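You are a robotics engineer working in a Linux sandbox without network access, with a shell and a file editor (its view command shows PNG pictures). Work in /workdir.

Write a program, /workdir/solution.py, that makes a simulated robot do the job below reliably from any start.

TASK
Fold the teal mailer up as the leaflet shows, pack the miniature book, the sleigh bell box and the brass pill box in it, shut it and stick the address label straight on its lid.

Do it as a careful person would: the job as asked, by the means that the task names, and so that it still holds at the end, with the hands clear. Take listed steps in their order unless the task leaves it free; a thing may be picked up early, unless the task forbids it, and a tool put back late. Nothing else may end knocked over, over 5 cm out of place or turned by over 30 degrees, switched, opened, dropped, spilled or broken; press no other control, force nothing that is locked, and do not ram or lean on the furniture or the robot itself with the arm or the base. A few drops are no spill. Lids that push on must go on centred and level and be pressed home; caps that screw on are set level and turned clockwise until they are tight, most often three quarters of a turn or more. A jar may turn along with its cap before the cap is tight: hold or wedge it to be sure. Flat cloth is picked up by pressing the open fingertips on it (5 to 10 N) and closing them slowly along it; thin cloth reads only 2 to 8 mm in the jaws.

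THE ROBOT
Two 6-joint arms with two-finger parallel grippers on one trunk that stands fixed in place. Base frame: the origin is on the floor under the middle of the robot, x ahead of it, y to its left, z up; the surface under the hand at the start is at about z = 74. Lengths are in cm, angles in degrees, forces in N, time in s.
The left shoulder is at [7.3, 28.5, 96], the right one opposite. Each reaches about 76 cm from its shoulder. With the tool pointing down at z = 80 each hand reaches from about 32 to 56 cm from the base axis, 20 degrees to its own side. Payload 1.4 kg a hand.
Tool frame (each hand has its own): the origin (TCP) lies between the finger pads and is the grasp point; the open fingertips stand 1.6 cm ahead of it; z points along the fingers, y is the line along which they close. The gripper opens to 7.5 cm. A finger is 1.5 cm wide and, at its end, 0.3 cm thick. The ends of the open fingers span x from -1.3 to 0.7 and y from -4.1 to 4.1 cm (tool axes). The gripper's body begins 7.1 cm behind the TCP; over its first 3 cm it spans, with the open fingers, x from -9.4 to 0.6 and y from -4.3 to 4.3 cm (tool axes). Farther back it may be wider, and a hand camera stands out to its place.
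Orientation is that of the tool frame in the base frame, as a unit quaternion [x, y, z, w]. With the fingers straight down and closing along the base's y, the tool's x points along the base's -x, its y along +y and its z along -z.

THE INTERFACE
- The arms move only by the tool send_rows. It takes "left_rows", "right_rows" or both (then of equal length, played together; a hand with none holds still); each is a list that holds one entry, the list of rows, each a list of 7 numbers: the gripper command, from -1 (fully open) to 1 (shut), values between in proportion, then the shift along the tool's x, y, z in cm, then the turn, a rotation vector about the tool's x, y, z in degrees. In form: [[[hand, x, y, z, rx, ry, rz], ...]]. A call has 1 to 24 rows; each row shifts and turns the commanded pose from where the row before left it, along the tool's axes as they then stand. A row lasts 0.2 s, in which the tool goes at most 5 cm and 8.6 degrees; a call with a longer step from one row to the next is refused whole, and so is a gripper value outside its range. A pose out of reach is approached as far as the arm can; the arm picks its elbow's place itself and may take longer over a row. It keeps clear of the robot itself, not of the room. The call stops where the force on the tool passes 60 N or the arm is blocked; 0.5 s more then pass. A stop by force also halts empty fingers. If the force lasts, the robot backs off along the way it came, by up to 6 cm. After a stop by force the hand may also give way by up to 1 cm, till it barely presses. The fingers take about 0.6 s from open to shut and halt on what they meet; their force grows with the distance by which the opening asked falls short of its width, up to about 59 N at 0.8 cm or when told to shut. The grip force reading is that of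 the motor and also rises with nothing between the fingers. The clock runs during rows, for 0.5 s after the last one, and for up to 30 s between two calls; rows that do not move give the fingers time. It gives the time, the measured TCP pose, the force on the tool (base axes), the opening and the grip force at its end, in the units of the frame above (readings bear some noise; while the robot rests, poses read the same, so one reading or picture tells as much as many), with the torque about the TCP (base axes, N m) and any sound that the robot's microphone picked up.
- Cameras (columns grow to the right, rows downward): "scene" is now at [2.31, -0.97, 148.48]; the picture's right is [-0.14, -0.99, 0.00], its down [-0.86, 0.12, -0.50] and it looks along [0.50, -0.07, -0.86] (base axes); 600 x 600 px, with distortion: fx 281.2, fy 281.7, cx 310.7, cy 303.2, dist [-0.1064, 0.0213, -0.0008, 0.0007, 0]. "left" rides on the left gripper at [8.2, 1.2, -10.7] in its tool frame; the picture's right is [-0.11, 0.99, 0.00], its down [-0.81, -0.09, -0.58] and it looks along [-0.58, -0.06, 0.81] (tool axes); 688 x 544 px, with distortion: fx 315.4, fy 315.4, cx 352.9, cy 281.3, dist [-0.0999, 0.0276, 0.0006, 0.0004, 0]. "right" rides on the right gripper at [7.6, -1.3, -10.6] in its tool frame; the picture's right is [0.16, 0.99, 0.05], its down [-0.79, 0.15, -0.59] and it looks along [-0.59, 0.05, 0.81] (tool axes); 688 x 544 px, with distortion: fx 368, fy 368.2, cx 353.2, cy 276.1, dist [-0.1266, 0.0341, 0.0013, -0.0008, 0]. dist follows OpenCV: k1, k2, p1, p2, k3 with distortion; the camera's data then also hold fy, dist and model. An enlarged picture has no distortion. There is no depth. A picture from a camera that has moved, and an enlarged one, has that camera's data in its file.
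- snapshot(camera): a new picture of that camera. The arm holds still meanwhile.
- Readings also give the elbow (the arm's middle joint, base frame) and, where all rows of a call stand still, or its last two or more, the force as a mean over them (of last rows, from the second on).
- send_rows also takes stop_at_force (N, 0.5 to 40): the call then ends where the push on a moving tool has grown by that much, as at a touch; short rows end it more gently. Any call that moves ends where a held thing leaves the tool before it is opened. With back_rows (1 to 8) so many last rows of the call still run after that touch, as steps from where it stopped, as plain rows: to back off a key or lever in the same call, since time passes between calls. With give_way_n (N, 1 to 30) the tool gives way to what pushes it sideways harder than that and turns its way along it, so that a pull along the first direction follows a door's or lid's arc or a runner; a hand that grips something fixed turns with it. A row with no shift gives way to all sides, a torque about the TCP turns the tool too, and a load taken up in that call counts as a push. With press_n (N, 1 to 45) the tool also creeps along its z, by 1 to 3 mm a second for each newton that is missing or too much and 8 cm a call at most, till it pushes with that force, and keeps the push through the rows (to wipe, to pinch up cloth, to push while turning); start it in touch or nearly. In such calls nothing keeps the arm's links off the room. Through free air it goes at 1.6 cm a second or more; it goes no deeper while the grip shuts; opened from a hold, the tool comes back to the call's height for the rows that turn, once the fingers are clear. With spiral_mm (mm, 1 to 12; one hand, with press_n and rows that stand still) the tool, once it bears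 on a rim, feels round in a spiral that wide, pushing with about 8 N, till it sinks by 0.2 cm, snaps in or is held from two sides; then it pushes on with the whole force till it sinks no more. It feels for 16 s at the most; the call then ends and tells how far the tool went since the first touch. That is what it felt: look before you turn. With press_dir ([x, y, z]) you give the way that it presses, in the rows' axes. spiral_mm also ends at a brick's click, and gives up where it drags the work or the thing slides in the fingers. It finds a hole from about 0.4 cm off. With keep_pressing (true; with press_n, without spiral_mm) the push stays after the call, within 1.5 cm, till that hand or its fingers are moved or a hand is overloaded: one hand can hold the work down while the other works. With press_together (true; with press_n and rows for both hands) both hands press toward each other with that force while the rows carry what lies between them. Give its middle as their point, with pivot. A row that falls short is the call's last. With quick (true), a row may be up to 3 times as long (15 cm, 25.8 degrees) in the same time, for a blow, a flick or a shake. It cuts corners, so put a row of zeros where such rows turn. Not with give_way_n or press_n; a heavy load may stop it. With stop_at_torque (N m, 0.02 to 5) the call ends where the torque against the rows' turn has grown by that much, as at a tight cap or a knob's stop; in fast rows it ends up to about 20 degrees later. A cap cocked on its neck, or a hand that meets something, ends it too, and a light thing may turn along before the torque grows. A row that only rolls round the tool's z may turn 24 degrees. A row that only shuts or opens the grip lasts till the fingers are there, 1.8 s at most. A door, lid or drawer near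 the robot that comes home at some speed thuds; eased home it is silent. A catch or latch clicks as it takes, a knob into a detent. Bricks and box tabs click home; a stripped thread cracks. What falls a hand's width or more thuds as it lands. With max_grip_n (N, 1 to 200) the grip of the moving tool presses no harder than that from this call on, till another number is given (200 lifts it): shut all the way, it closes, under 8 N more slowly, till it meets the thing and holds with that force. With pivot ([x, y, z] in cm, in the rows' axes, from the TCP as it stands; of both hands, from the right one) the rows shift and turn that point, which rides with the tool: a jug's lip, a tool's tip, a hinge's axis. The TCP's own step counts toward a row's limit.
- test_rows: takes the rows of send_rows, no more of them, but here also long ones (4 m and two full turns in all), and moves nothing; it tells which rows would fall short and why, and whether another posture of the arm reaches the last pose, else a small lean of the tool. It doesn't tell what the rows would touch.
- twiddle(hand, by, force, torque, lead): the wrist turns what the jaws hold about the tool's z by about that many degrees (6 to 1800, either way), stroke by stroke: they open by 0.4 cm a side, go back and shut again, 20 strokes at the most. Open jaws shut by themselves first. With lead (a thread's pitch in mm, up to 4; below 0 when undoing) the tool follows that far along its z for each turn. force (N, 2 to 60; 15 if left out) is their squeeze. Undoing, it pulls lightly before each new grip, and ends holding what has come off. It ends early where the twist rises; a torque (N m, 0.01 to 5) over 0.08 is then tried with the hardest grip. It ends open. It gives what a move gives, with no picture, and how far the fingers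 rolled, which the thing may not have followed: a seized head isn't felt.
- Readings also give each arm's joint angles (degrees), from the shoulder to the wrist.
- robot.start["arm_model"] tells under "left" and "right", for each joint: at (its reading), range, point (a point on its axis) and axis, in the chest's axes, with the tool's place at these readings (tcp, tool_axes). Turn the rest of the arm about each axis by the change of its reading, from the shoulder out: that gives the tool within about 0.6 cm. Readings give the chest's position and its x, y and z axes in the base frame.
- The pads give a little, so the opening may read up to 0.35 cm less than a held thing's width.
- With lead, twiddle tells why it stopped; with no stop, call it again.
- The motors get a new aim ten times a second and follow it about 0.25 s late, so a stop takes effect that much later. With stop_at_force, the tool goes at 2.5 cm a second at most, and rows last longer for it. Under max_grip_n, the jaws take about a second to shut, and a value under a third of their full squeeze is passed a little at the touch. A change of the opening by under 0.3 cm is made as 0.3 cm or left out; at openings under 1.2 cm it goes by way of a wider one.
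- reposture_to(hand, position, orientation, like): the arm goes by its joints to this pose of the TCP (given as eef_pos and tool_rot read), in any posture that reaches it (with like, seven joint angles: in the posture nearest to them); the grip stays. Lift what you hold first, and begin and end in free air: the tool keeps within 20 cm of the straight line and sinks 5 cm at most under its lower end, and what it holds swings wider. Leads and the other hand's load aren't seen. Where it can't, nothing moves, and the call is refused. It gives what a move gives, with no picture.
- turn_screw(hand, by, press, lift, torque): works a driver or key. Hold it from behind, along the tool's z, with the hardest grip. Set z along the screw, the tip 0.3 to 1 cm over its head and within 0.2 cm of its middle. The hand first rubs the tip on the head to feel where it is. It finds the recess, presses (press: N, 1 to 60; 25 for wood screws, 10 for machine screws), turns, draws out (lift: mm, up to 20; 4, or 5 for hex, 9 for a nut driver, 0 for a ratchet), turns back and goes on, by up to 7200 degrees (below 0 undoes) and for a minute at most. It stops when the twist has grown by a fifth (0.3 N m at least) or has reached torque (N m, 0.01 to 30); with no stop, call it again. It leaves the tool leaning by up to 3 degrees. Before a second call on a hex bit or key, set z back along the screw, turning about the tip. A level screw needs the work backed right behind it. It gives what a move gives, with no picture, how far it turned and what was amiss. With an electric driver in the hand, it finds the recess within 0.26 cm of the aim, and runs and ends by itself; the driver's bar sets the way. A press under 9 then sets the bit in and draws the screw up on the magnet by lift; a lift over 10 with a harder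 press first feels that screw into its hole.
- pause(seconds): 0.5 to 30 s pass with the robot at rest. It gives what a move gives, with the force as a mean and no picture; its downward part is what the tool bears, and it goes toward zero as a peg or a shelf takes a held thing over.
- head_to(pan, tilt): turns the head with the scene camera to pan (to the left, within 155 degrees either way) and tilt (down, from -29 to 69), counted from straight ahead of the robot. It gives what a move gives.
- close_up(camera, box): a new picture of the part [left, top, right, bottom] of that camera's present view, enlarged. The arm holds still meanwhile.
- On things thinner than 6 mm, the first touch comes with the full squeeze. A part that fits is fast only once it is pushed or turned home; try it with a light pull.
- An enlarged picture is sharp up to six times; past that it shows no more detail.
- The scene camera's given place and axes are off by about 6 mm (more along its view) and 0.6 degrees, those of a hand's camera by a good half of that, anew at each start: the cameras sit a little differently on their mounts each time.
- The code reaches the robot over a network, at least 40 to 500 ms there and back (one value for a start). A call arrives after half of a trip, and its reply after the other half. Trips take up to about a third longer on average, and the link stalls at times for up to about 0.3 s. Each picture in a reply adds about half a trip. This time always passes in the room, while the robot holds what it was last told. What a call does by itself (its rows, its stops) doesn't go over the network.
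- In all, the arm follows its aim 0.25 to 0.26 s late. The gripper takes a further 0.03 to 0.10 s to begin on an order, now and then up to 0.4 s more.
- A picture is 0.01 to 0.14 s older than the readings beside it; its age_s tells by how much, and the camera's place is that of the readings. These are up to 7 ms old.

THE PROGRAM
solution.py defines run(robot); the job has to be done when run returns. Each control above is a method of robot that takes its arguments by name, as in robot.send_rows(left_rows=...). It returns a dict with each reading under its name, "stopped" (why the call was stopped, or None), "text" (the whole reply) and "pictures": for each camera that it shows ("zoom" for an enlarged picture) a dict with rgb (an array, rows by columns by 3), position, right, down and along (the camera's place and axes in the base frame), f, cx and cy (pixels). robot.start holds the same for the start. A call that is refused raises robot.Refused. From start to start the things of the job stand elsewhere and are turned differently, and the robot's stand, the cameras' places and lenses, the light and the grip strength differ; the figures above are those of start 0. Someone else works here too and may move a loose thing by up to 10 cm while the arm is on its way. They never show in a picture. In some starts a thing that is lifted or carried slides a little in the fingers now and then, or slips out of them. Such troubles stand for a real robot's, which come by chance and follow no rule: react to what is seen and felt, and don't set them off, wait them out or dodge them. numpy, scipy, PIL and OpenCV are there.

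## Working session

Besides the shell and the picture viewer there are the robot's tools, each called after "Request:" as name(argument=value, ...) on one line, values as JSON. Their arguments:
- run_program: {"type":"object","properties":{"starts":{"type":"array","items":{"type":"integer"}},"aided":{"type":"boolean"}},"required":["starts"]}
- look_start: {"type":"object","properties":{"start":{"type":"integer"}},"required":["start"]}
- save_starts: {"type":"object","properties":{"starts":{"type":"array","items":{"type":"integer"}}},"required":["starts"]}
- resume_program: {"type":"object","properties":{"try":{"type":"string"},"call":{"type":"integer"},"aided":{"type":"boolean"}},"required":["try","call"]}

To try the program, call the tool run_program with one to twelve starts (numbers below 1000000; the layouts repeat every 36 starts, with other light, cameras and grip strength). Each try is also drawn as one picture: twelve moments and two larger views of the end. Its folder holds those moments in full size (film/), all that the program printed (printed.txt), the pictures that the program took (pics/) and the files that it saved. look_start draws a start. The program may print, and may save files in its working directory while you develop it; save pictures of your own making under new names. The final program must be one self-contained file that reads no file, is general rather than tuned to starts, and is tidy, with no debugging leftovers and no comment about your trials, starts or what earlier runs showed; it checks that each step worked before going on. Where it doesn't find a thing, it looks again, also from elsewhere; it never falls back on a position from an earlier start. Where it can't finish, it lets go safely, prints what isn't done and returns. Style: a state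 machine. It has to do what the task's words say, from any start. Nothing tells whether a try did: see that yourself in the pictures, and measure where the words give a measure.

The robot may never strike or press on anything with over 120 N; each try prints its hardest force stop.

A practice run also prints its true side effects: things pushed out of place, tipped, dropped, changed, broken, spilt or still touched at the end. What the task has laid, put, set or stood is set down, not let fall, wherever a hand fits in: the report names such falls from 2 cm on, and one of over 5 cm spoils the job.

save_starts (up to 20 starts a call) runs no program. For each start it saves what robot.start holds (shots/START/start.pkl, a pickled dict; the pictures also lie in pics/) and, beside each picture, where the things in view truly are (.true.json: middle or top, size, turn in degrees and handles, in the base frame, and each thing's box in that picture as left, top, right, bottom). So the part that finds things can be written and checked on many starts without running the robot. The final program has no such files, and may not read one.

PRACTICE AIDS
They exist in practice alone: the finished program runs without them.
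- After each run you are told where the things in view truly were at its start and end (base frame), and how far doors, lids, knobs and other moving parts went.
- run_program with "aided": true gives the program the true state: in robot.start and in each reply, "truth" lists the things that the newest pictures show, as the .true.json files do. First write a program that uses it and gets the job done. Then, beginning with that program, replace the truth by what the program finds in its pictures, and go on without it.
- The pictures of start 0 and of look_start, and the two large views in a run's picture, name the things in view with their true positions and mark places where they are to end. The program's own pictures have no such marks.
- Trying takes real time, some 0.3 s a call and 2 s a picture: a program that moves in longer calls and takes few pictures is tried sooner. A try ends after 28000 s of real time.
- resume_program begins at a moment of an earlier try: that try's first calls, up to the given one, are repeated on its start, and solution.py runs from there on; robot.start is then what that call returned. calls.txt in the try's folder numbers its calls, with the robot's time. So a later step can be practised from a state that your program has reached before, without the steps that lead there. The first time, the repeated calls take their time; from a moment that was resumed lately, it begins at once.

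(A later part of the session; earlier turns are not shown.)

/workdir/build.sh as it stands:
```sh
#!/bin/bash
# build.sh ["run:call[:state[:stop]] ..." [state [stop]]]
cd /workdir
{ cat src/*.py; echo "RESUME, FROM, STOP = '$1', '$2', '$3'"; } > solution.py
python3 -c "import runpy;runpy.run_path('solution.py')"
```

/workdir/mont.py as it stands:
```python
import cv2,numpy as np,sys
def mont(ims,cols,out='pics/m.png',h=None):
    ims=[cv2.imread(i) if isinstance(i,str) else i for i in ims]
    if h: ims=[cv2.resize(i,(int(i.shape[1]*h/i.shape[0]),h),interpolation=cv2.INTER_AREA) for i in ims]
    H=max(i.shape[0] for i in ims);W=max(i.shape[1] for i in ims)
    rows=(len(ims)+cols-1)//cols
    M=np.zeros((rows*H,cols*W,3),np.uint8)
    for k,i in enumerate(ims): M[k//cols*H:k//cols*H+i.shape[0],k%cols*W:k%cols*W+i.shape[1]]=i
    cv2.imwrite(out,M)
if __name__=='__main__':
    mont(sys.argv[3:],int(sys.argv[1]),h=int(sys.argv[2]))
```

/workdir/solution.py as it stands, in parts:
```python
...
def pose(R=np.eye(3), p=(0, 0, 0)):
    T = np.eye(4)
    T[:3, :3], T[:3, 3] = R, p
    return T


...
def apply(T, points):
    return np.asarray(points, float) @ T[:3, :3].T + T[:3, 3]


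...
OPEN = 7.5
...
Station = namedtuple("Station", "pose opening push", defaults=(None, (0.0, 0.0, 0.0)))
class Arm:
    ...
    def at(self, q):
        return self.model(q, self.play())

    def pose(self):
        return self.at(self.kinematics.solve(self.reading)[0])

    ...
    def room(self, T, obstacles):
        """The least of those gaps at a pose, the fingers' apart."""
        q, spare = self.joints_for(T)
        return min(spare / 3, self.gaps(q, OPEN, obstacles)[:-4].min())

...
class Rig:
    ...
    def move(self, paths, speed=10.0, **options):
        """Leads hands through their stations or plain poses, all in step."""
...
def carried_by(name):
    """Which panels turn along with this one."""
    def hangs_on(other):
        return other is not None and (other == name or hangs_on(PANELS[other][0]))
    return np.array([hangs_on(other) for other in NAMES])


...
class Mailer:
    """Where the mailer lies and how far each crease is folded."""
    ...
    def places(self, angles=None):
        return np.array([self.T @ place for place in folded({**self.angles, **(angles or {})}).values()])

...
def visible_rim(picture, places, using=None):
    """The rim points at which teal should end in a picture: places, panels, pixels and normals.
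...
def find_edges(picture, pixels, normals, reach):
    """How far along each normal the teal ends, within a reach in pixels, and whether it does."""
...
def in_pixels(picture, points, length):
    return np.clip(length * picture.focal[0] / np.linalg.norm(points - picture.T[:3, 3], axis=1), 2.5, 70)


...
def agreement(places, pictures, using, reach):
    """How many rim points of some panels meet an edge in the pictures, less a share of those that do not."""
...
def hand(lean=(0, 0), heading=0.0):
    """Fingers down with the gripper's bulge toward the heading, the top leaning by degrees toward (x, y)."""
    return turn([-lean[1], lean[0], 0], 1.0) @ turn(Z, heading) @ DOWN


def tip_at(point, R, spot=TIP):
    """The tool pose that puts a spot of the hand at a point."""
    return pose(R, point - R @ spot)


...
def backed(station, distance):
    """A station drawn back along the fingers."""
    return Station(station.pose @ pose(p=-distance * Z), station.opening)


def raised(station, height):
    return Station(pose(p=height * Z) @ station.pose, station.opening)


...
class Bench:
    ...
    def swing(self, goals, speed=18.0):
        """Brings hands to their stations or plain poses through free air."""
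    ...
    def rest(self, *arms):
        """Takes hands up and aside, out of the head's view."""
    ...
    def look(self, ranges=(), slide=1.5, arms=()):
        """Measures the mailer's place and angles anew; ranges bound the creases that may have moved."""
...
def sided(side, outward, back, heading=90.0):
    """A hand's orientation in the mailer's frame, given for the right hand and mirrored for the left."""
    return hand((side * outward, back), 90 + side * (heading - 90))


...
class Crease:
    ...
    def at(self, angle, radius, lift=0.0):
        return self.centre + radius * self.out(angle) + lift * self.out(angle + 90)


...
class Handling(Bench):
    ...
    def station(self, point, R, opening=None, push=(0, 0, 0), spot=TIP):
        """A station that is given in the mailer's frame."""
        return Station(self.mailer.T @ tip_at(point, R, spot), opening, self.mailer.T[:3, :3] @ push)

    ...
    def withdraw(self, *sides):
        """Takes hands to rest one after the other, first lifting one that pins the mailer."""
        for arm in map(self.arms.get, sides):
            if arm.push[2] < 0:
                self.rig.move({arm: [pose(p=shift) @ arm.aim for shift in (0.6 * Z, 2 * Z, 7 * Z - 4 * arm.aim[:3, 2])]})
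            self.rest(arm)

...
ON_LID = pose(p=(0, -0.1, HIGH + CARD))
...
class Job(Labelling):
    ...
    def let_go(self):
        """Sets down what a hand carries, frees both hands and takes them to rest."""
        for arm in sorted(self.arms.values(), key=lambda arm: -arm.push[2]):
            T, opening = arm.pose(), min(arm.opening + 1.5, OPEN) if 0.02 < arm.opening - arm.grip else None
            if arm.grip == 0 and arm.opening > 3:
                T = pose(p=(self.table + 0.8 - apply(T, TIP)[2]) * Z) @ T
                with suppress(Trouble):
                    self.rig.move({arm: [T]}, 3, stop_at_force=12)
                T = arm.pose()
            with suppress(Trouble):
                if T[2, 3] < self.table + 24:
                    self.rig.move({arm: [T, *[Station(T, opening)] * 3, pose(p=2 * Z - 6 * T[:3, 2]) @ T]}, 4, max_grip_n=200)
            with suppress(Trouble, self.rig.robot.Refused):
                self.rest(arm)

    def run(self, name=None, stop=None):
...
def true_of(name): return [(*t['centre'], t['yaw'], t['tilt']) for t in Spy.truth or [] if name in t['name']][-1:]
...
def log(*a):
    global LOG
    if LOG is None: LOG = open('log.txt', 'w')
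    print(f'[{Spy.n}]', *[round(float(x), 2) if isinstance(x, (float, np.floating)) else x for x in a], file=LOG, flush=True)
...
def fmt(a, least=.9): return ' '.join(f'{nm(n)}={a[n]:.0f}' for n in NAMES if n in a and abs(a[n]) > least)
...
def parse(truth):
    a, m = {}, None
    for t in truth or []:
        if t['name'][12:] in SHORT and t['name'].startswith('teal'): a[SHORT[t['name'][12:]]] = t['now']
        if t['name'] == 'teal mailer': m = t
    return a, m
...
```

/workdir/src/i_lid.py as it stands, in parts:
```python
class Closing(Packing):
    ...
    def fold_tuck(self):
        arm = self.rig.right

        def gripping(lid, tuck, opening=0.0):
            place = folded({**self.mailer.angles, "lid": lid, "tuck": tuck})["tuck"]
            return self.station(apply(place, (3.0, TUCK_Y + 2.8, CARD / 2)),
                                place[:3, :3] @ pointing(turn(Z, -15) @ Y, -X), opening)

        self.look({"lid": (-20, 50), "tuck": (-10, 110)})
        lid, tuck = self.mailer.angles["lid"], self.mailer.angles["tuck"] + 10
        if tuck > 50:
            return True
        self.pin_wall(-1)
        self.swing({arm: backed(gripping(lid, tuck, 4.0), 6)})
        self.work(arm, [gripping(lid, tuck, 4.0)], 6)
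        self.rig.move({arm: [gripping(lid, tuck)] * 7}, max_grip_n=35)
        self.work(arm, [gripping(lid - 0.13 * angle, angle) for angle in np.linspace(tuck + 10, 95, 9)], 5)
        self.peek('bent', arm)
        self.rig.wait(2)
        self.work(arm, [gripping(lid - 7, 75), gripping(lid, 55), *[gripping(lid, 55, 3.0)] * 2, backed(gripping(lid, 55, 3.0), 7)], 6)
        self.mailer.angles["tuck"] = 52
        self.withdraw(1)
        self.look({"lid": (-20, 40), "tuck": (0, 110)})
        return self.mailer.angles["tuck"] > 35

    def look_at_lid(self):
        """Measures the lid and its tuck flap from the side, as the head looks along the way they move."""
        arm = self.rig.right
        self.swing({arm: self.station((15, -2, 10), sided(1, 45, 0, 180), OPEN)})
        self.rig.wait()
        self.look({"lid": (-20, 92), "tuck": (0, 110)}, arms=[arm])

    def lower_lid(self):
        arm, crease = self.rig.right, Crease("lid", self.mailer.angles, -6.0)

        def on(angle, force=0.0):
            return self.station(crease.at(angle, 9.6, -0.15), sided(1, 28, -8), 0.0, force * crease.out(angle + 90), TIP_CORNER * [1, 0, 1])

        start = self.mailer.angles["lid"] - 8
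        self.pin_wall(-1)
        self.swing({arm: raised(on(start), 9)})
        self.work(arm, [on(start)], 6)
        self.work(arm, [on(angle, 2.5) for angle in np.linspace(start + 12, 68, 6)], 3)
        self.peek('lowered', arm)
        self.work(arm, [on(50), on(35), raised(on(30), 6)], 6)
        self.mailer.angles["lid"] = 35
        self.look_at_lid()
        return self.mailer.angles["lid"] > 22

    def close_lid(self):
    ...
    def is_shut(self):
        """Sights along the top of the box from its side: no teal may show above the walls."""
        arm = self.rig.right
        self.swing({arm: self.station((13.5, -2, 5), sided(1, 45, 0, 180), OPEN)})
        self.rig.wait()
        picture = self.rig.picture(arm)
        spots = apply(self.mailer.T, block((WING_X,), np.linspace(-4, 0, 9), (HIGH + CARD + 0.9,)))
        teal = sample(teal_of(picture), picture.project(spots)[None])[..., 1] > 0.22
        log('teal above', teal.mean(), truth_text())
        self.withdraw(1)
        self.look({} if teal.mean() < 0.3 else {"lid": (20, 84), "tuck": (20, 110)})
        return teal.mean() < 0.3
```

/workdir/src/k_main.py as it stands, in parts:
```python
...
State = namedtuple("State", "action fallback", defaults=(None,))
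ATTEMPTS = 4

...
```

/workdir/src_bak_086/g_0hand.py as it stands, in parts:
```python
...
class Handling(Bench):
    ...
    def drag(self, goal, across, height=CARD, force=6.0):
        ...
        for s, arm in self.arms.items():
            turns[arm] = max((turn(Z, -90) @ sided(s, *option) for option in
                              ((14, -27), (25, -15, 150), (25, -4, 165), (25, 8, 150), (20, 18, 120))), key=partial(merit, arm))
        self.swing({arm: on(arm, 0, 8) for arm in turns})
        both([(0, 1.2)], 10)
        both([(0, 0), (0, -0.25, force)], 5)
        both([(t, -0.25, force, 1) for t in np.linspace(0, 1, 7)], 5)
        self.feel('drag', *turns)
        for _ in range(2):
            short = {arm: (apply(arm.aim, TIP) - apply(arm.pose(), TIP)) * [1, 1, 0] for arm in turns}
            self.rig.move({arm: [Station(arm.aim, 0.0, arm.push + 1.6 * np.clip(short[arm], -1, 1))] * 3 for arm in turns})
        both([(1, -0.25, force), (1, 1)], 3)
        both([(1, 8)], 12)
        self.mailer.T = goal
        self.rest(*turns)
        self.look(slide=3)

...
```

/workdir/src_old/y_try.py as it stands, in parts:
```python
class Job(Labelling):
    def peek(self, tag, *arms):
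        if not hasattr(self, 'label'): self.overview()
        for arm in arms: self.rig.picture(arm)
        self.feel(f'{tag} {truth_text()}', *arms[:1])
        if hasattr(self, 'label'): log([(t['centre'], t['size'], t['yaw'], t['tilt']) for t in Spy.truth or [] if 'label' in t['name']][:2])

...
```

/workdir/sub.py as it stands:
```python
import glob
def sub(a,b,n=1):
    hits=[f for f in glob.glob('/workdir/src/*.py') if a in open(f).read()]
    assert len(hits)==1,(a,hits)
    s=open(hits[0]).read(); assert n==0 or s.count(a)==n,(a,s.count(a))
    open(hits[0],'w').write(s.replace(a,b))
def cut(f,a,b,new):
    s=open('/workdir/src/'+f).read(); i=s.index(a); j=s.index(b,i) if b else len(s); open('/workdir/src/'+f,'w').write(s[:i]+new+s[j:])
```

```bash
cd /workdir && ./ly 103_start6 605 | sed -E 's/W[lr]=9. //g'
```

```text
[608] LOOK [40.2 2.8] -90.0 lid=0 tuck=49 417/511 @40.0,3.0,-90
[609] STATE lower the lid 
[613] lowered lid=67 tuck=50 @40.0,2.9,-90 | [-5.8 -2.6 10.3] [-0.9 -0.7 -2.8] 0.0
[618] tipshift [-0.11 -0.06 0.09]
[618] LOOK [40.2 2.8] -90.0 lid=39 tuck=23 434/633 @40.0,2.9,-90
[619] STATE shut the lid 
[624] steer [-0.4 -0.3 -0.1] lid=52 tuck=50 @40.0,2.9,-90 | [-4.2 -5. 12.7] [-0.7 -0.2 -2.6] 5.82
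[626] steer [-0.4 -0.3 -0.4] lid=59 tuck=50 @40.0,2.9,-90 | [-4.1 -4.9 11.5] [-0.9 0.9 -2.6] 5.52
[628] steer [-0.4 -0.4 -0.4] lid=60 tuck=63 @40.0,2.9,-90 | [-4. -4.6 10.9] [-1.5 2.6 -2.9] 5.22
[630] steer [-0.4 -0.4 -0.4] lid=60 tuck=82 @40.0,2.9,-90 | [-4. -4.2 10.6] [-2.7 5.1 -3.5] 4.56
[632] steer [0.3 0.7 0.9] lid=49 tuck=109 @40.0,2.9,-90 | [-5.2 -2.9 11.7] [-2.3 6.7 -3.3] 3.99
[634] steer [0.6 0.7 1.1] lid=48 tuck=114 @40.0,2.9,-90 | [-5.2 -2.7 11.6] [-1.3 5.8 -2.9] 3.99
[636] steer [0.7 0.5 1.3] lid=53 tuck=117 @40.0,2.9,-90 | [-5.1 -3. 10.7] [-1. 5.4 -2.6] 3.99
[638] steer [0.6 0.3 1.1] lid=60 tuck=117 @40.0,2.9,-90 | [-4.9 -3.4 9.4] [-0.4 4.3 -2.5] 4.02
[640] steer [0.4 0.3 0.8] lid=66 tuck=113 @40.0,2.9,-90 | [-4.8 -3.8 8.6] [-0.5 3.8 -2.2] 3.99
[642] steer [0.4 0.2 0.8] lid=66 tuck=113 @40.0,2.9,-90 | [-4.7 -3.8 8.6] [-0.5 3.4 -2.2] 3.99
[644] steer [0.1 0.4 0.8] lid=70 tuck=103 @40.0,2.9,-90 | [-4.9 -4.7 8.3] [-1.4 1.9 -5.4] 3.99
[646] steer [-0. -0. -0.] lid=79 tuck=98 @40.0,2.9,-90 | [-4.5 -5.4 7.1] [-1.1 1.4 -5. ] 4.62
[648] steer [0.2 -0.1 -0.2] lid=86 tuck=94 @40.0,2.9,-90 | [-4.4 -5.7 6.6] [-0.3 0.3 -4.1] 4.95
[650] steer [0.1 -0.2 0.1] lid=92 tuck=88 @40.0,2.9,-90 | [-4.3 -5.9 5.9] [-1.3 0.1 -6. ] 4.95
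[652] shut lid=92 tuck=88 @40.0,2.9,-90 | [-4.3 -6.1 5.8] [-1.8 0.6 -11.5] 4.95
[659] teal above 0.0 lid=91 tuck=88 @40.0,2.9,-90
[662] STATE turn the box to the label 
[664] label [37.37 44.17 80.49] -67.0 0.68 [(37.2, 44.4, 80.6, -67.0, 0)]
[664] pinch (0, 1, 50, 0) 1.6
[665] STATE peel the label 
[666] label [37.37 44.17 80.49] -67.0 0.68 [(37.2, 44.4, 80.6, -67.0, 0)]
[669] label [37.38 44.47 80.49] -67.5 0.52
[669] pinch (0, 1, 50, 0) 1.6
[672] scooped lid=91 tuck=88 @40.0,2.9,-90 | [-38.7 -1.3 10.1] [-1.5 2. -1.8] 7.47
[673] nip -1.91 0.48 0.0
[674] peel 6 [2.96 -1.86 0.74] 0.0 [-0.19 -1.2 2.59]
[675] peel 12 [2.77 -1.88 1.22] 0.0 [4.68 2.38 -3.79]
[676] peel 18 [2.62 -1.88 1.44] 0.0 [6.81 3.08 -5.53]
[678] peeled 189.0 91.0 [(35.7, 43.7, 87.7, -62.0, 59)] [(40.6, 45.9, 76.9, -67.0, 0)]
[679] STATE lay the label on the lid 
[684] laid lid=91 @40.0,2.9,-90 | [3.2 -2. 7.2] [0.1 1. -0.4] 0.0
[684] [(40.2, 2.7, 80.9, -90.0, 6)]
[689] on lid [-3.59 -1.81 6.61] -3.0 0.18 [(26.9, 46.2, 98.2, -2.0, 83)]
[690] STATE peel the label 
[691] label [39.22 47.02 80.49] -157.0 0.39 [(27.0, 46.2, 98.1, -2.0, 83)]
[694] label [39.13 49.39 80.49] -152.5 0.23
[694] TROUBLE ['peel_label:1958'] the label does not show in the hand's camera
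[698] STATE peel the label 1
[699] label [39.22 47.02 80.49] -157.0 0.41 [(30.7, 44.0, 97.1, -118.0, 83)]
[702] label [39.19 49.4 80.49] -152.5 0.2
[702] TROUBLE ['peel_label:1958'] the label does not show in the hand's camera
[707] END cpu 13.53
```

```bash
cd /workdir && ls runs/103_start6/p61[5-8]* runs/103_start6/p68[3-5]*; ls *.py | tr '\n' ' '; python3 mont.py 3 500 runs/103_start6/p618_r.jpg runs/103_start6/p678_l.jpg runs/103_start6/p684_s.jpg
```

```text
runs/103_start6/p617_s.jpg
runs/103_start6/p617_s.pk
runs/103_start6/p618_r.jpg
runs/103_start6/p618_r.pk
runs/103_start6/p684_s.jpg
runs/103_start6/p684_s.pk
all.py cal1.py cal2.py cal3.py cal4.py dry.py e.py exp1.py exp2.py exp3.py geo.py grid.py it.py it2.py it3.py k1.py lay.py lp.py mont.py opt.py pk.py po.py pr.py probe.py sag.py solution.py sub.py t.py t1.py t2.py t3.py t4.py t5.py t6.py t7.py te.py tips.py top.py tr.py vt.py y0.py y_clean.py 
```

View /workdir/pics/m.png

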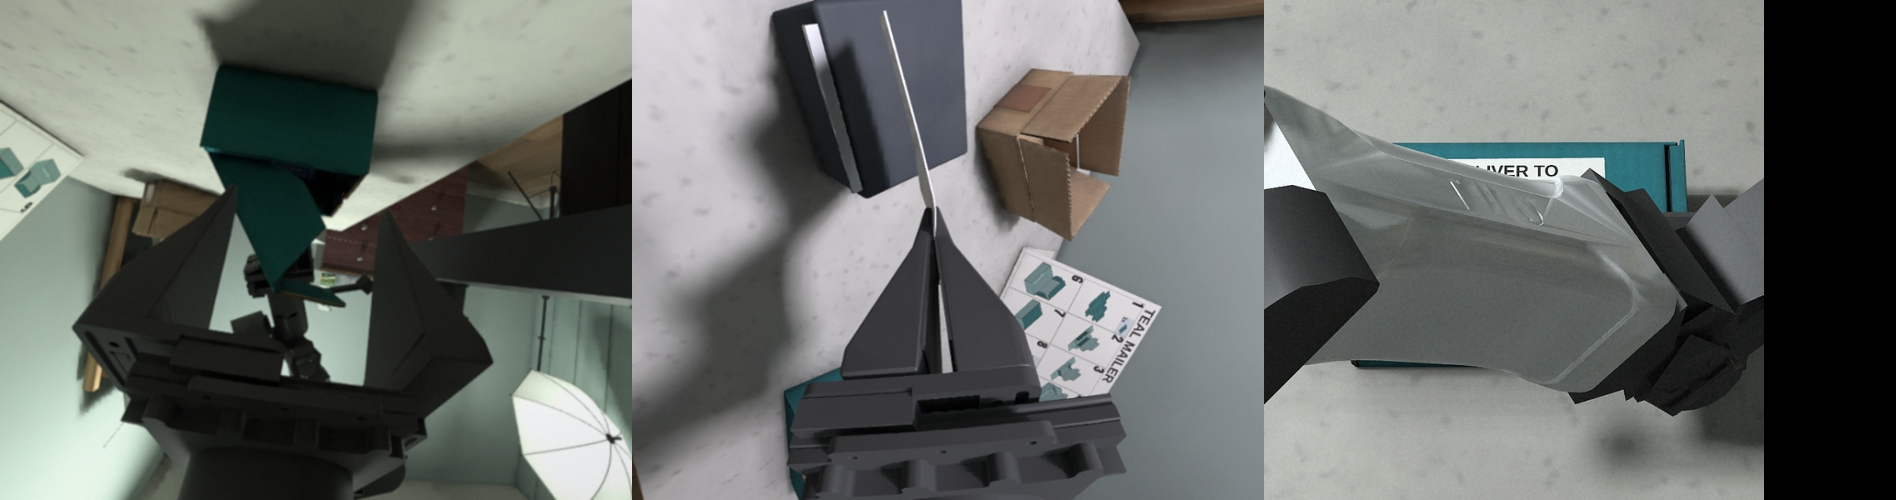

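```bash
cd /workdir && cat > /tmp/e.py <<'E'
from sub import sub,cut
sub("self.station((15, -2, 10), sided(1, 45, 0, 180), OPEN)","self.station((14, -2, 18), sided(1, 35, 0, 180), OPEN)")
sub("""        log(true_of('address label'))
        self.rig.move({arm: [at(y, z, 2.0)] * 4 + [at(y - 2.5, z + 2, 3.0), at(y - 3, z + 6, 3.0)]}, 2)
        self.withdraw(-1)
""","""        log(true_of('address label'))
        self.hold_label()
        self.peek('held', self.rig.right)
        log(true_of('address label'))
        self.rig.move({arm: [at(y, z, 2.0)] * 4 + [at(y - 3.5, z + 1, 3.0), at(y - 6, z + 3, 3.0)]}, 2)
        self.peek('off', arm)
        log(true_of('address label'))
        self.withdraw(-1, 1)
""")
sub("""    def label_on_lid(self):
""",'''    def hold_label(self):
        """Presses the label's middle onto the lid with the right hand, leaning clear of the left."""
        arm = self.rig.right
        obstacles, spot = self.obstacles(arm), apply(self.mailer.T @ ON_LID, 0.9 * Y)
        options = [tip_at(spot, hand((back, -out), heading)) for back, out, heading in product((0, -12, 12), (25, 40), (0, -45, 45, -90, 90))]
        T = max(options, key=lambda T: min(4, *(arm.room(pose(p=lift * Z) @ T, obstacles) for lift in (0, 3))))
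        log('hold', arm.room(T, obstacles), T[:3, 2], T[:3, 0])
        self.swing({arm: backed(raised(Station(T, 0.0), 3), 6)})
        self.rig.move({arm: [raised(Station(T), 2), Station(T), *[Station(pose(p=-0.3 * Z) @ T, None, -7 * Z)] * 3]}, 4)

    def label_on_lid(self):
''')
E
PYTHONPATH=. python3 /tmp/e.py; ./build.sh "097_start6:460" "right wing" ""; sed -i 's/^ATTEMPTS = 4/ATTEMPTS = 2/' solution.py; sed -n '/^def match_sketch/,$p' src/e_vision.py
```

```text
def match_sketch(picture, image, solids, frame, half, step, yaws):
    """The pose near a frame at which shaded convex solids best match an image of a picture, and how well."""
    def detail(view):
        return cv2.GaussianBlur(view, (0, 0), 0.8) - cv2.GaussianBlur(view, (0, 0), 8)

    best = frame, 0.0
    for yaw in yaws:
        turned = frame @ pose(turn(Z, yaw))
        outlines = [apply(inv(turned), picture.on_level(apply(turned, corners), frame[2, 3]))[:, 1::-1] / step
                    for _, corners in solids]
        rim = round(np.abs(np.vstack(outlines)).max() + 3 / step)
        sketch = np.zeros((2 * rim + 1,) * 2, np.float32)
        for (shade, _), outline in zip(solids, outlines):
            cv2.fillConvexPoly(sketch, cv2.convexHull(np.int32(np.round(outline) + rim)), shade)
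        grid, view, seen = plan_view(picture, np.float32(image), turned, half + rim * step, step)
        view, sketch = detail(view) * seen, detail(sketch)
        energy = cv2.boxFilter(view * view, -1, sketch.shape, normalize=False)[rim:-rim, rim:-rim]
        score = cv2.matchTemplate(view, sketch, cv2.TM_CCORR) / np.sqrt((energy + 5) * (sketch * sketch).sum())
        _, peak, _, (column, row) = cv2.minMaxLoc(score)
        if peak > best[1]:
            best = pose(turned[:3, :3], grid[row + rim, column + rim]), peak
    return best


def search_mailer(mailer, picture, half, yaws):
    """Moves the mailer to where its shape best matches the teal in a picture; tells how well it does."""
    solids = [(1.0, apply(place, outline)) for place, outline in zip(folded(mailer.angles).values(), OUTLINES)]
    teal = teal_of(picture)[..., 1] > 0.22
    rough, _ = match_sketch(picture, teal, solids, mailer.T, half, 0.6, yaws)
    mailer.T, match = match_sketch(picture, teal, solids, rough, 4, 0.3, range(-8, 9, 2))
    return match


# The label's frame: x along its lines of text, y toward the feeder's back. Its front strip overhangs.
LABEL_X, LABEL_Y, FEEDER_HIGH = 5.0, 4.6, 7.5
LABEL = block((-LABEL_X, LABEL_X), (-LABEL_Y, LABEL_Y), (0,))
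FEEDER = block((-6, 6), (-2.2, 9.6), (-FEEDER_HIGH, 0))
TRAY = block((-6.8, 6.8), (-11.6, 11.6), (0, 1.2))
CARTON = np.vstack([block((-8.4, 8.4), (-6.4, 6.4), (0,)), block((-8.8, 8.8), (-6.8, 6.8), (12.2,))])


def match_label(picture, frame, half, step, yaws):
    """The pose of a light label on a dark feeder near a frame, and how well it matches."""
    return match_sketch(picture, np.log(picture.rgb.mean(2) + 40), [(-0.75, FEEDER), (0.25, LABEL)], frame, half, step, yaws)


Colour = namedtuple("Colour", "hue hue_range saturation")
BROWN = Colour(33, 16, 0.3)
# A thing to pack: the colour and size of the patch on its top, and its height.
Thing = namedtuple("Thing", "name colour long wide high")
PILL_BOX = Thing("pill box", Colour(0, 20, 0.55), 3.0, 3.0, 1.7)
BOOK = Thing("book", Colour(112, 38, 0.22), 6.8, 5.0, 1.6)
BELL_BOX = Thing("sleigh bell box", Colour(228, 24, 0.4), 7.5, 4.8, 2.0)
THINGS = PILL_BOX, BOOK, BELL_BOX


def coloured(picture, colour):
    """The pixels that have a colour, once the cast of the picture's grey parts is taken out."""
    image = cv2.GaussianBlur(picture.rgb.astype(np.float32), (0, 0), 0.7) + 1
    grey = image[(image.min(2) > 0.65 * image.max(2)) & (image.min(2) > 45)]
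    image *= np.median(grey.mean(1, keepdims=True) / grey, axis=0) if len(grey) else 1
    hue, saturation, value = cv2.cvtColor(image, cv2.COLOR_RGB2HSV).transpose(2, 0, 1)
    return np.uint8((np.abs((hue - colour.hue + 180) % 360 - 180) < colour.hue_range)
                    & (saturation > colour.saturation) & (saturation * value > 12))


def find_thing(picture, thing, frame, half, step):
    """The pose (x along its length) and width of a thing's top in a frame's plane, or None."""
    grid, mask, seen = plan_view(picture, coloured(picture, thing.colour), frame, half, step)
    mask = cv2.morphologyEx(mask * seen, cv2.MORPH_CLOSE, np.ones((round(0.25 / step) * 2 + 1,) * 2))
    mask = cv2.morphologyEx(mask, cv2.MORPH_OPEN, np.ones((round(0.5 / step) * 2 + 1,) * 2))
    best, least = None, 0.8
    for outline in cv2.findContours(mask, cv2.RETR_EXTERNAL, cv2.CHAIN_APPROX_SIMPLE)[0]:
        middle, sides, yaw = cv2.minAreaRect(np.float32(outline[:, 0, ::-1] - len(grid) // 2) * step)
        misfit = np.abs(np.log((np.sort(sides) + step) / [thing.wide, thing.long])).sum()
        if misfit < least:
            best, least = (frame @ pose(turn(Z, yaw + 90 * (sides[1] > sides[0])), (*middle, 0)), min(sides) + step), misfit
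    return best


def find_tray(picture, near):
    """The pose and the corners of the tray, which is darker than the table, near a place."""
    blue = np.log(picture.rgb[..., 2] + 20.0)
    dark = np.clip(np.percentile(plan_view(picture, blue, near, 15, 0.5)[1], 75) - blue, 0, 0.5)
    found = [(*match_sketch(picture, dark, [(1.0, tray), (0.7, tray * [0.84, 0.9, 0] + 0.6 * Z)],
                            near, 4, 0.3, range(0, 180, 5)), tray) for tray in (0.94 * TRAY, TRAY, 1.07 * TRAY)]
    T, _, tray = max(found, key=lambda match: match[1])
    return T, tray * [1, 1, 2]


def find_carton(picture, near):
    """The pose of the open brown carton, and how well it matches."""
    brown = coloured(picture, BROWN)
    rough, _ = match_sketch(picture, brown, [(1.0, CARTON)], near, 24, 0.6, range(0, 180, 15))
    return match_sketch(picture, brown, [(1.0, CARTON)], rough, 4, 0.3, range(0, 180, 5))
```

Request:
resume_program(try="097_start6", call=460, aided=true)

```text
start 6: the program ran to its end; ended at 1193 s after 160 calls; force stops 0; side effects: none; picture: runs/104_start6/film.png
truly, at the start (base frame, cm): teal mailer middle [43.9, 19.7, 73.3], turned 171.0 degrees; miniature book middle [31.1, -23.9, 74.6], turned 177.0 degrees; teal mailer inside top [43.8, 19.3, 73.4], turned 171.0 degrees; sleigh bell box middle [46.6, -26.5, 74.8], turned 81.0 degrees; brass pill box middle [38.7, -23.4, 74.7], turned -108.0 degrees; address label middle [37.2, 44.4, 80.6], turned -67.0 degrees; teal mailer right back ear middle [30.5, 12.8, 73.3], turned to 0.0 degrees (shut 90.0, open 0.0); teal mailer right outer wall middle [31.1, 21.8, 73.3], turned to -0.0 degrees (shut 90.0, open 0.0); teal mailer right wall top middle [27.6, 22.4, 73.3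], turned to -0.0 degrees (shut 90.0, open 0.0); teal mailer right inner wall middle [24.3, 22.9, 73.3], turned to 0.0 degrees (shut 90.0, open 0.0); teal mailer right lid wing middle [30.1, 3.7, 73.3], turned to 0.0 degrees (shut 90.0, open 0.0); teal mailer back wall middle [42.4, 10.7, 73.3], turned to -0.0 degrees (shut 90.0, open 0.0); teal mailer right front ear middle [33.4, 30.4, 73.3], turned to -0.0 degrees (shut 90.0, open 0.0); order tray middle [38.2, -26.2, 73.8], turned -101.0 degrees; teal mailer lid middle [41.0, 2.0, 73.3], turned to -0.0 degrees (shut 90.0, open 0.0); teal mailer front wall middle [45.4, 28.6, 73.3], turned to 0.0 degrees (shut 90.0, open 0.0)
truly, at the end (base frame, cm): miniature book middle [31.1, -23.9, 74.6], turned 177.0 degrees; sleigh bell box middle [46.6, -26.5, 74.8], turned 81.0 degrees; brass pill box middle [38.7, -23.4, 74.7], turned -108.0 degrees; address label middle [39.2, -0.3, 79.6], turned -91.0 degrees; label feeder middle [40.6, 45.9, 76.9], turned -67.0 degrees; order tray middle [38.2, -26.2, 73.8], turned -101.0 degrees; mailing carton right flap middle [61.1, 49.6, 82.5], turned to 5.0 degrees (shut -90.0, open 60.0); mailing carton back flap middle [62.7, 39.1, 82.9], turned to 4.0 degrees (shut -90.0, open 60.0)
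truly, parts that move: teal mailer right back ear turns from 90 (shut) to 0 (open) degrees: 0 at the start, 0 to 90 on the way, 89.5 at the end; teal mailer right outer wall turns from 90 (shut) to 0 (open) degrees: -0 at the start, -0 to 90.3 on the way, 89.6 at the end; teal mailer right wall top turns from 90 (shut) to 0 (open) degrees: -0 at the start, -0 to 94.3 on the way, 93.2 at the end; teal mailer right inner wall turns from 90 (shut) to 0 (open) degrees: 0 at the start, 0 to 87 on the way, 86.1 at the end; teal mailer right lid wing turns from 90 (shut) to 0 (open) degrees: 0 at the start, 0 to 160.3 on the way, 91.7 at the end; teal mailer back wall turns from 90 (shut) to 0 (open) degrees: -0 at the start, -0 to 91.2 on the way, 91 at the end; teal mailer right front ear turns from 90 (shut) to 0 (open) degrees: -0 at the start, -0 to 89.8 on the way, 89.5 at the end; teal mailer lid turns from 90 (shut) to 0 (open) degrees: -0 at the start, -9 to 91.5 on the way, 91.3 at the end
Trouble trying to lay the label on the lid: a move was cut short (out of reach)
Not done: peel the label
```

```bash
cd /workdir && ./ly 104_start6 525 | sed -E 's/W[lr]=9. //g'
```

```text
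[526] LOOK [39.5 0.1] -89.4 lid=0 tuck=49 434/501 @39.3,0.3,-89
[527] STATE lower the lid 
[531] lowered lid=67 tuck=50 @39.3,0.3,-89 | [-5.7 -2.7 10.3] [-1. -0.5 -3.4] 0.0
[536] tipshift [-0.04 -0.18 0.01]
[536] LOOK [39.5 0.1] -89.4 lid=46 tuck=3 527/788 @39.3,0.3,-89
[537] STATE shut the lid 
[542] steer [-0.8 -0.6 -0.2] lid=48 tuck=50 @39.3,0.3,-89 | [-3.9 -5.1 13.9] [-0.7 -0.5 -2.3] 5.82
[544] steer [-0.3 -0.5 -0.2] lid=53 tuck=50 @39.3,0.3,-89 | [-4. -4.8 12.4] [-1. 0.2 -3.1] 5.82
[546] steer [-0.4 -0.6 -0.4] lid=59 tuck=57 @39.3,0.3,-89 | [-3.9 -4.8 11.2] [-1.4 2. -3.4] 5.22
[548] steer [-0.5 -0.7 -0.4] lid=60 tuck=76 @39.3,0.3,-89 | [-3.8 -4.4 10.7] [-2.4 4.9 -4.4] 4.65
[550] steer [0. 0.1 0.2] lid=53 tuck=108 @39.3,0.3,-89 | [-4.6 -3.2 11. ] [-2.3 7.6 -3.7] 3.99
[552] steer [0.5 0.1 0.6] lid=51 tuck=115 @39.3,0.3,-89 | [-4.6 -2.8 11. ] [-2.1 6.8 -3.3] 3.99
[554] steer [0.8 0.2 1.2] lid=53 tuck=119 @39.3,0.3,-89 | [-4.7 -2.9 10.6] [-1.7 6.3 -2.9] 3.99
[556] steer [0.8 0.2 1.3] lid=58 tuck=119 @39.3,0.3,-89 | [-4.7 -3.2 9.7] [-1.6 5.7 -3.1] 3.99
[558] steer [0.5 0.1 0.9] lid=64 tuck=115 @39.3,0.3,-89 | [-4.6 -3.7 8.8] [-1.3 4.9 -3.1] 3.99
[560] steer [0.3 0.1 0.6] lid=67 tuck=113 @39.3,0.3,-89 | [-4.6 -3.9 8.4] [-0.9 4.6 -3.1] 3.99
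[562] steer [0.1 0.3 0.7] lid=70 tuck=103 @39.3,0.3,-89 | [-4.8 -4.7 8.2] [-1.4 2.4 -5.8] 3.99
[564] steer [0. -0.2 0.1] lid=78 tuck=99 @39.3,0.3,-89 | [-4.3 -5.4 7.3] [-1.8 2.8 -6.9] 4.62
[566] steer [0.3 -0.3 -0.3] lid=86 tuck=94 @39.3,0.3,-89 | [-4.2 -5.6 6.5] [-0.9 0.9 -5. ] 4.92
[568] steer [0.3 -0.4 0. ] lid=92 tuck=88 @39.3,0.3,-89 | [-4.1 -5.8 5.9] [-1.6 0.7 -6.8] 4.92
[570] shut lid=92 tuck=88 @39.3,0.3,-89 | [-4.1 -6. 5.8] [-1.9 0.7 -12. ] 4.92
[577] teal above 0.0 lid=92 tuck=88 @39.3,0.3,-89
[580] STATE turn the box to the label 
[582] label [37.37 44.17 80.49] -67.0 0.68 [(37.2, 44.4, 80.6, -67.0, 0)]
[582] pinch (0, 1, 50, 0) 1.6
[583] STATE peel the label 
[584] label [37.37 44.17 80.49] -67.0 0.68 [(37.2, 44.4, 80.6, -67.0, 0)]
[587] label [37.38 44.47 80.49] -67.5 0.52
[587] pinch (0, 1, 50, 0) 1.6
[590] scooped @39.3,0.3,-89 | [-41.4 -0.1 10.2] [-0.7 0.7 -0.7] 7.5
[591] nip -1.9 0.45 0.0
[592] peel 6 [2.96 -1.88 0.77] 0.0 [-0.24 -0.06 2.1 ]
[593] peel 12 [2.69 -1.84 1.2 ] 0.0 [3.68 2.29 -2.93]
[594] peel 18 [2.52 -1.82 1.51] 0.0 [6.97 3.94 -6.3 ]
[596] peeled 196.0 84.0 [(35.6, 43.7, 87.7, -62.0, 59)] [(40.6, 45.9, 76.9, -67.0, 0)]
[597] STATE lay the label on the lid 
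[602] laid lid=92 | [3.1 -2.2 7.1] [-0.2 0.4 -0.2] 0.0
[602] [(39.3, 0.1, 80.9, -90.0, 5)]
[602] hold 0.38 [-0.2 0.42 -0.89] [-0.66 0.61 0.44]
[605] held lid=91 | [0.2 0.6 6.6] [-1.1 0.1 -8.1] 0.0
[605] [(39.2, 0.1, 80.9, -90.0, 5)]
[607] off lid=91 | [3. -7. 11.] [-0.1 0.2 0. ] 2.91
[607] [(39.1, 0.0, 79.6, -91.0, 2)]
[608] TEXT ['left hand out of reach, approached as far as the arm can: row 5 (row 5: the arm would meet the other arm; short by 1.
[608] TROUBLE ['lay_label:2001', 'withdraw:1148', 'rest:954', 'swing:950', 'follow:467'] a move was cut short (out of reach)
[610] TEXT ['left hand out of reach, approached as far as the arm can: row 1 (row 1: the arm would meet the other arm; short by 0.
[611] TEXT ['right hand out of reach, approached as far as the arm can: row 1 (row 1: the arm would meet the other arm; short by 0
[614] STATE peel the label 
[615] label [44.46 -21.33 80.49] 134.0 0.19 [(39.2, -0.3, 79.6, -91.0, 2)]
[616] STATE peel the label 1
[617] label [44.46 -21.33 80.49] 134.0 0.19 [(39.2, -0.3, 79.6, -91.0, 2)]
[620] END cpu 8.48
```

```bash
cd /workdir && cat > ov.py <<'E'
import sys,pickle,runpy,glob,numpy as np,cv2
S=runpy.run_path('/workdir/solution.py'); globals().update({k:v for k,v in S.items() if not k.startswith('__')})
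def load(run,n):
    f=glob.glob(f'/workdir/runs/{run}/p{n:03d}_*.pk')[0]; d=pickle.load(open(f,'rb'))
    p=object.__new__(Picture); p.rgb=cv2.imread(f[:-2]+'jpg')[...,::-1].copy(); p.T,p.focal,p.centre,p.dist=d['T'],d['focal'],d['centre'],d['dist']
    p.hidden=cv2.imdecode(d['hidden'],0); p.arm=None if f.endswith('_s.pk') else True; p.d=d
    return p
def mailer_of(p,true=False):
    m=Mailer(p.d['M'][0]); m.angles=dict(p.d['M'][1])
    if true: m.angles.update(parse(p.d['truth'])[0])
    return m
def draw(p,m,reach=.25,gamma=.6):
    im=np.uint8(255*(p.rgb[...,::-1]/255.)**gamma).copy()
    pts,_,px,nr=visible_rim(p,m.places())
    if len(pts):
        miss,found=find_edges(p,px,nr,in_pixels(p,pts,reach))
        for q,f in zip(px,found): cv2.circle(im,tuple(np.int32(q.round())),1,(0,255,255) if f else (0,0,255),-1)
    return im
def show(*ims,h=520):
    cv2.imwrite('/workdir/pics/m.png',np.hstack([cv2.resize(i,(round(i.shape[1]*h/i.shape[0]),h)) for i in ims]))
E
cat > /tmp/t.py <<'E'
from ov import *
a,b=load('104_start6',535),load('104_start6',536)
m=mailer_of(a); print(fmt(m.angles)); t=mailer_of(a,True); t.angles.update(parse(b.d['truth'])[0]); print(fmt(t.angles))
using=carried_by('lid')&~carried_by('tuck')
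for L in range(24,56,3): print(L,[round(agreement(m.places({'lid':L}),[p],u,.35),1) for u in (using,carried_by('lid')) for p in (a,b)])
show(draw(a,m),draw(b,m))
E
PYTHONPATH=. python3 /tmp/t.py
```

```text
Traceback (most recent call last):
  File "/tmp/t.py", line 1, in <module>
    from ov import *
  File "/workdir/ov.py", line 1, in <module>
    import sys,pickle,runpy,glob,numpy as np,cv2
ModuleNotFoundError: No module named 'cv2'
```

View /workdir/pics/m.png

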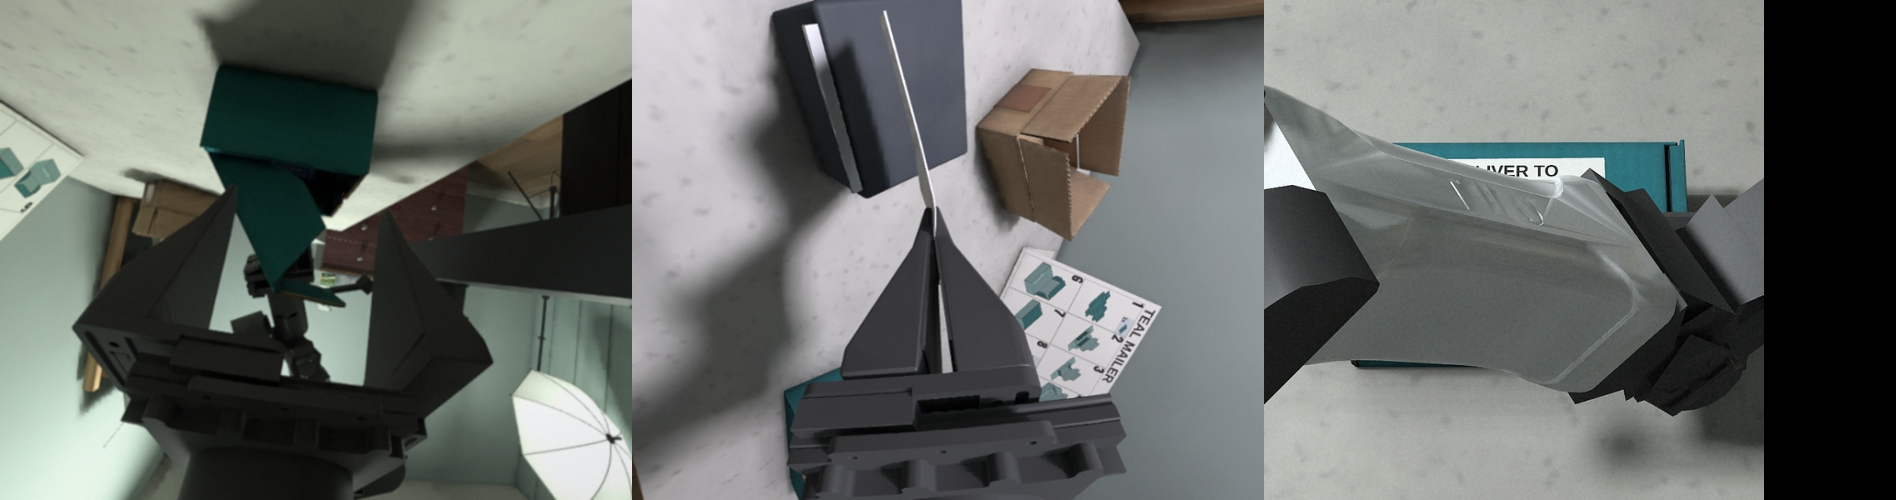

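```bash
cd /workdir && cp /tmp/t.py tt.py && python3 tt.py
```

```text
front=89 back=90 lid=35 tuck=49 Ol=91 Tl=93 Il=86 FEl=90 BEl=91 Wl=93 Or=90 Tr=93 Ir=86 FEr=90 BEr=91 Wr=93
front=90 back=91 lid=34 tuck=50 Ol=90 Tl=94 Il=86 FEl=90 BEl=91 Wl=92 Or=90 Tr=93 Ir=86 FEr=90 BEr=91 Wr=92
24 [np.float64(-14.8), np.float64(9.7), np.float64(-46.1), np.float64(5.3)]
27 [np.float64(-1.1), np.float64(-1.2), np.float64(-34.7), np.float64(-5.8)]
30 [np.float64(1.0), np.float64(-3.0), np.float64(-31.3), np.float64(-5.7)]
33 [np.float64(10.6), np.float64(5.4), np.float64(11.7), np.float64(8.2)]
36 [np.float64(13.5), np.float64(21.6), np.float64(54.8), np.float64(34.3)]
39 [np.float64(12.8), np.float64(34.6), np.float64(-7.7), np.float64(38.5)]
42 [np.float64(18.9), np.float64(28.6), np.float64(-0.5), np.float64(29.9)]
45 [np.float64(28.1), np.float64(23.2), np.float64(11.3), np.float64(22.5)]
48 [np.float64(31.3), np.float64(20.4), np.float64(18.3), np.float64(14.7)]
51 [np.float64(29.3), np.float64(19.3), np.float64(29.3), np.float64(9.5)]
54 [np.float64(24.4), np.float64(17.2), np.float64(24.4), np.float64(0.4)]
```

View /workdir/pics/m.png

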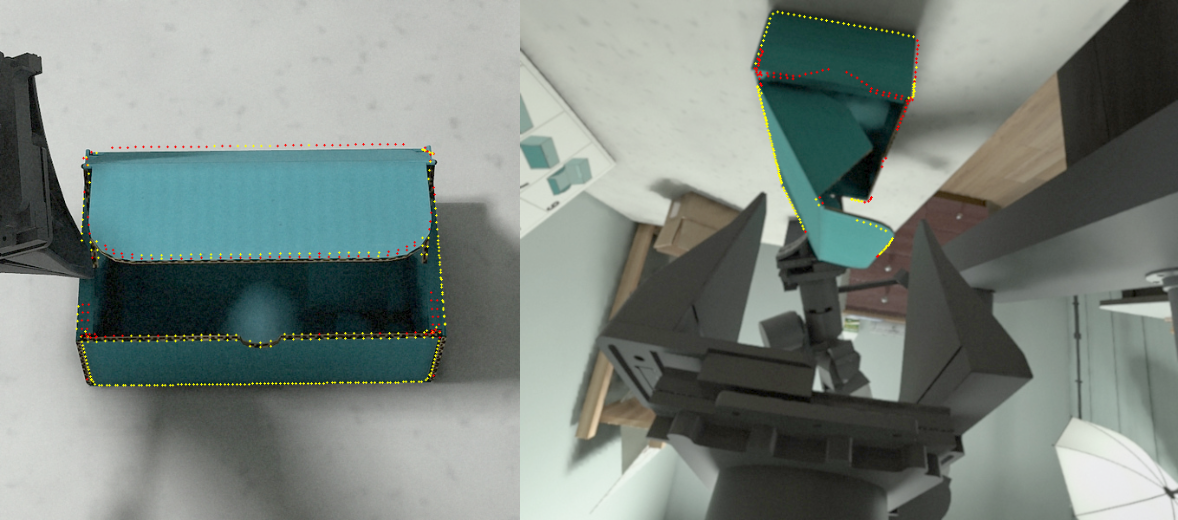

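```bash
cd /workdir && cat > e.py <<'E'
from sub import sub,cut
cut('i_lid.py','    def look_at_lid','    def lower_lid','')
sub("""        self.look_at_lid()
        return self.mailer.angles["lid"] > 22
""","""        self.withdraw(1)
        self.look({"lid": (0, 60)})
        return self.mailer.angles["lid"] > 22
""")
sub("""            self.look_at_lid()
            return False
""","""            self.mailer.angles["tuck"] = 58
            self.withdraw(1)
            self.look({"lid": (20, 60)})
            return False
""")
sub("""        self.look({} if teal.mean() < 0.3 else {"lid": (20, 84), "tuck": (20, 110)})
        return teal.mean() < 0.3
""","""        if teal.mean() > 0.3:
            self.mailer.angles["tuck"] = 60
            self.look({"lid": (20, 62)})
        return teal.mean() <= 0.3
""")
sub("apply(self.mailer.T @ ON_LID, 0.9 * Y)","apply(self.mailer.T @ ON_LID, (max(self.corner, 0), 2.6, 0))")
sub("""        self.withdraw(-1, 1)
        return self.label_on_lid""","""        self.rig.move({self.rig.right: [pose(p=shift) @ self.rig.right.aim for shift in (0.6 * Z, 2 * Z, 5 * Z - 10 * Y)]})
        self.withdraw(1, -1)
        return self.label_on_lid""")
sub("""            with suppress(Trouble, self.rig.robot.Refused):
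                self.rest(arm)
""","""            for _ in range(2):
                with suppress(Trouble, self.rig.robot.Refused):
                    self.rest(arm)
                    break
                with suppress(Trouble):
                    self.rig.move({arm: [pose(p=2 * Z - 8 * arm.side * Y) @ arm.pose()]}, 5, stop_at_force=15)
""")
E
python3 e.py; ./build.sh "086_start34:75 086_start30:76 086_start20:75"; sed -i 's/^ATTEMPTS = 4/ATTEMPTS = 3/' solution.py
```

```text
(no output)
```

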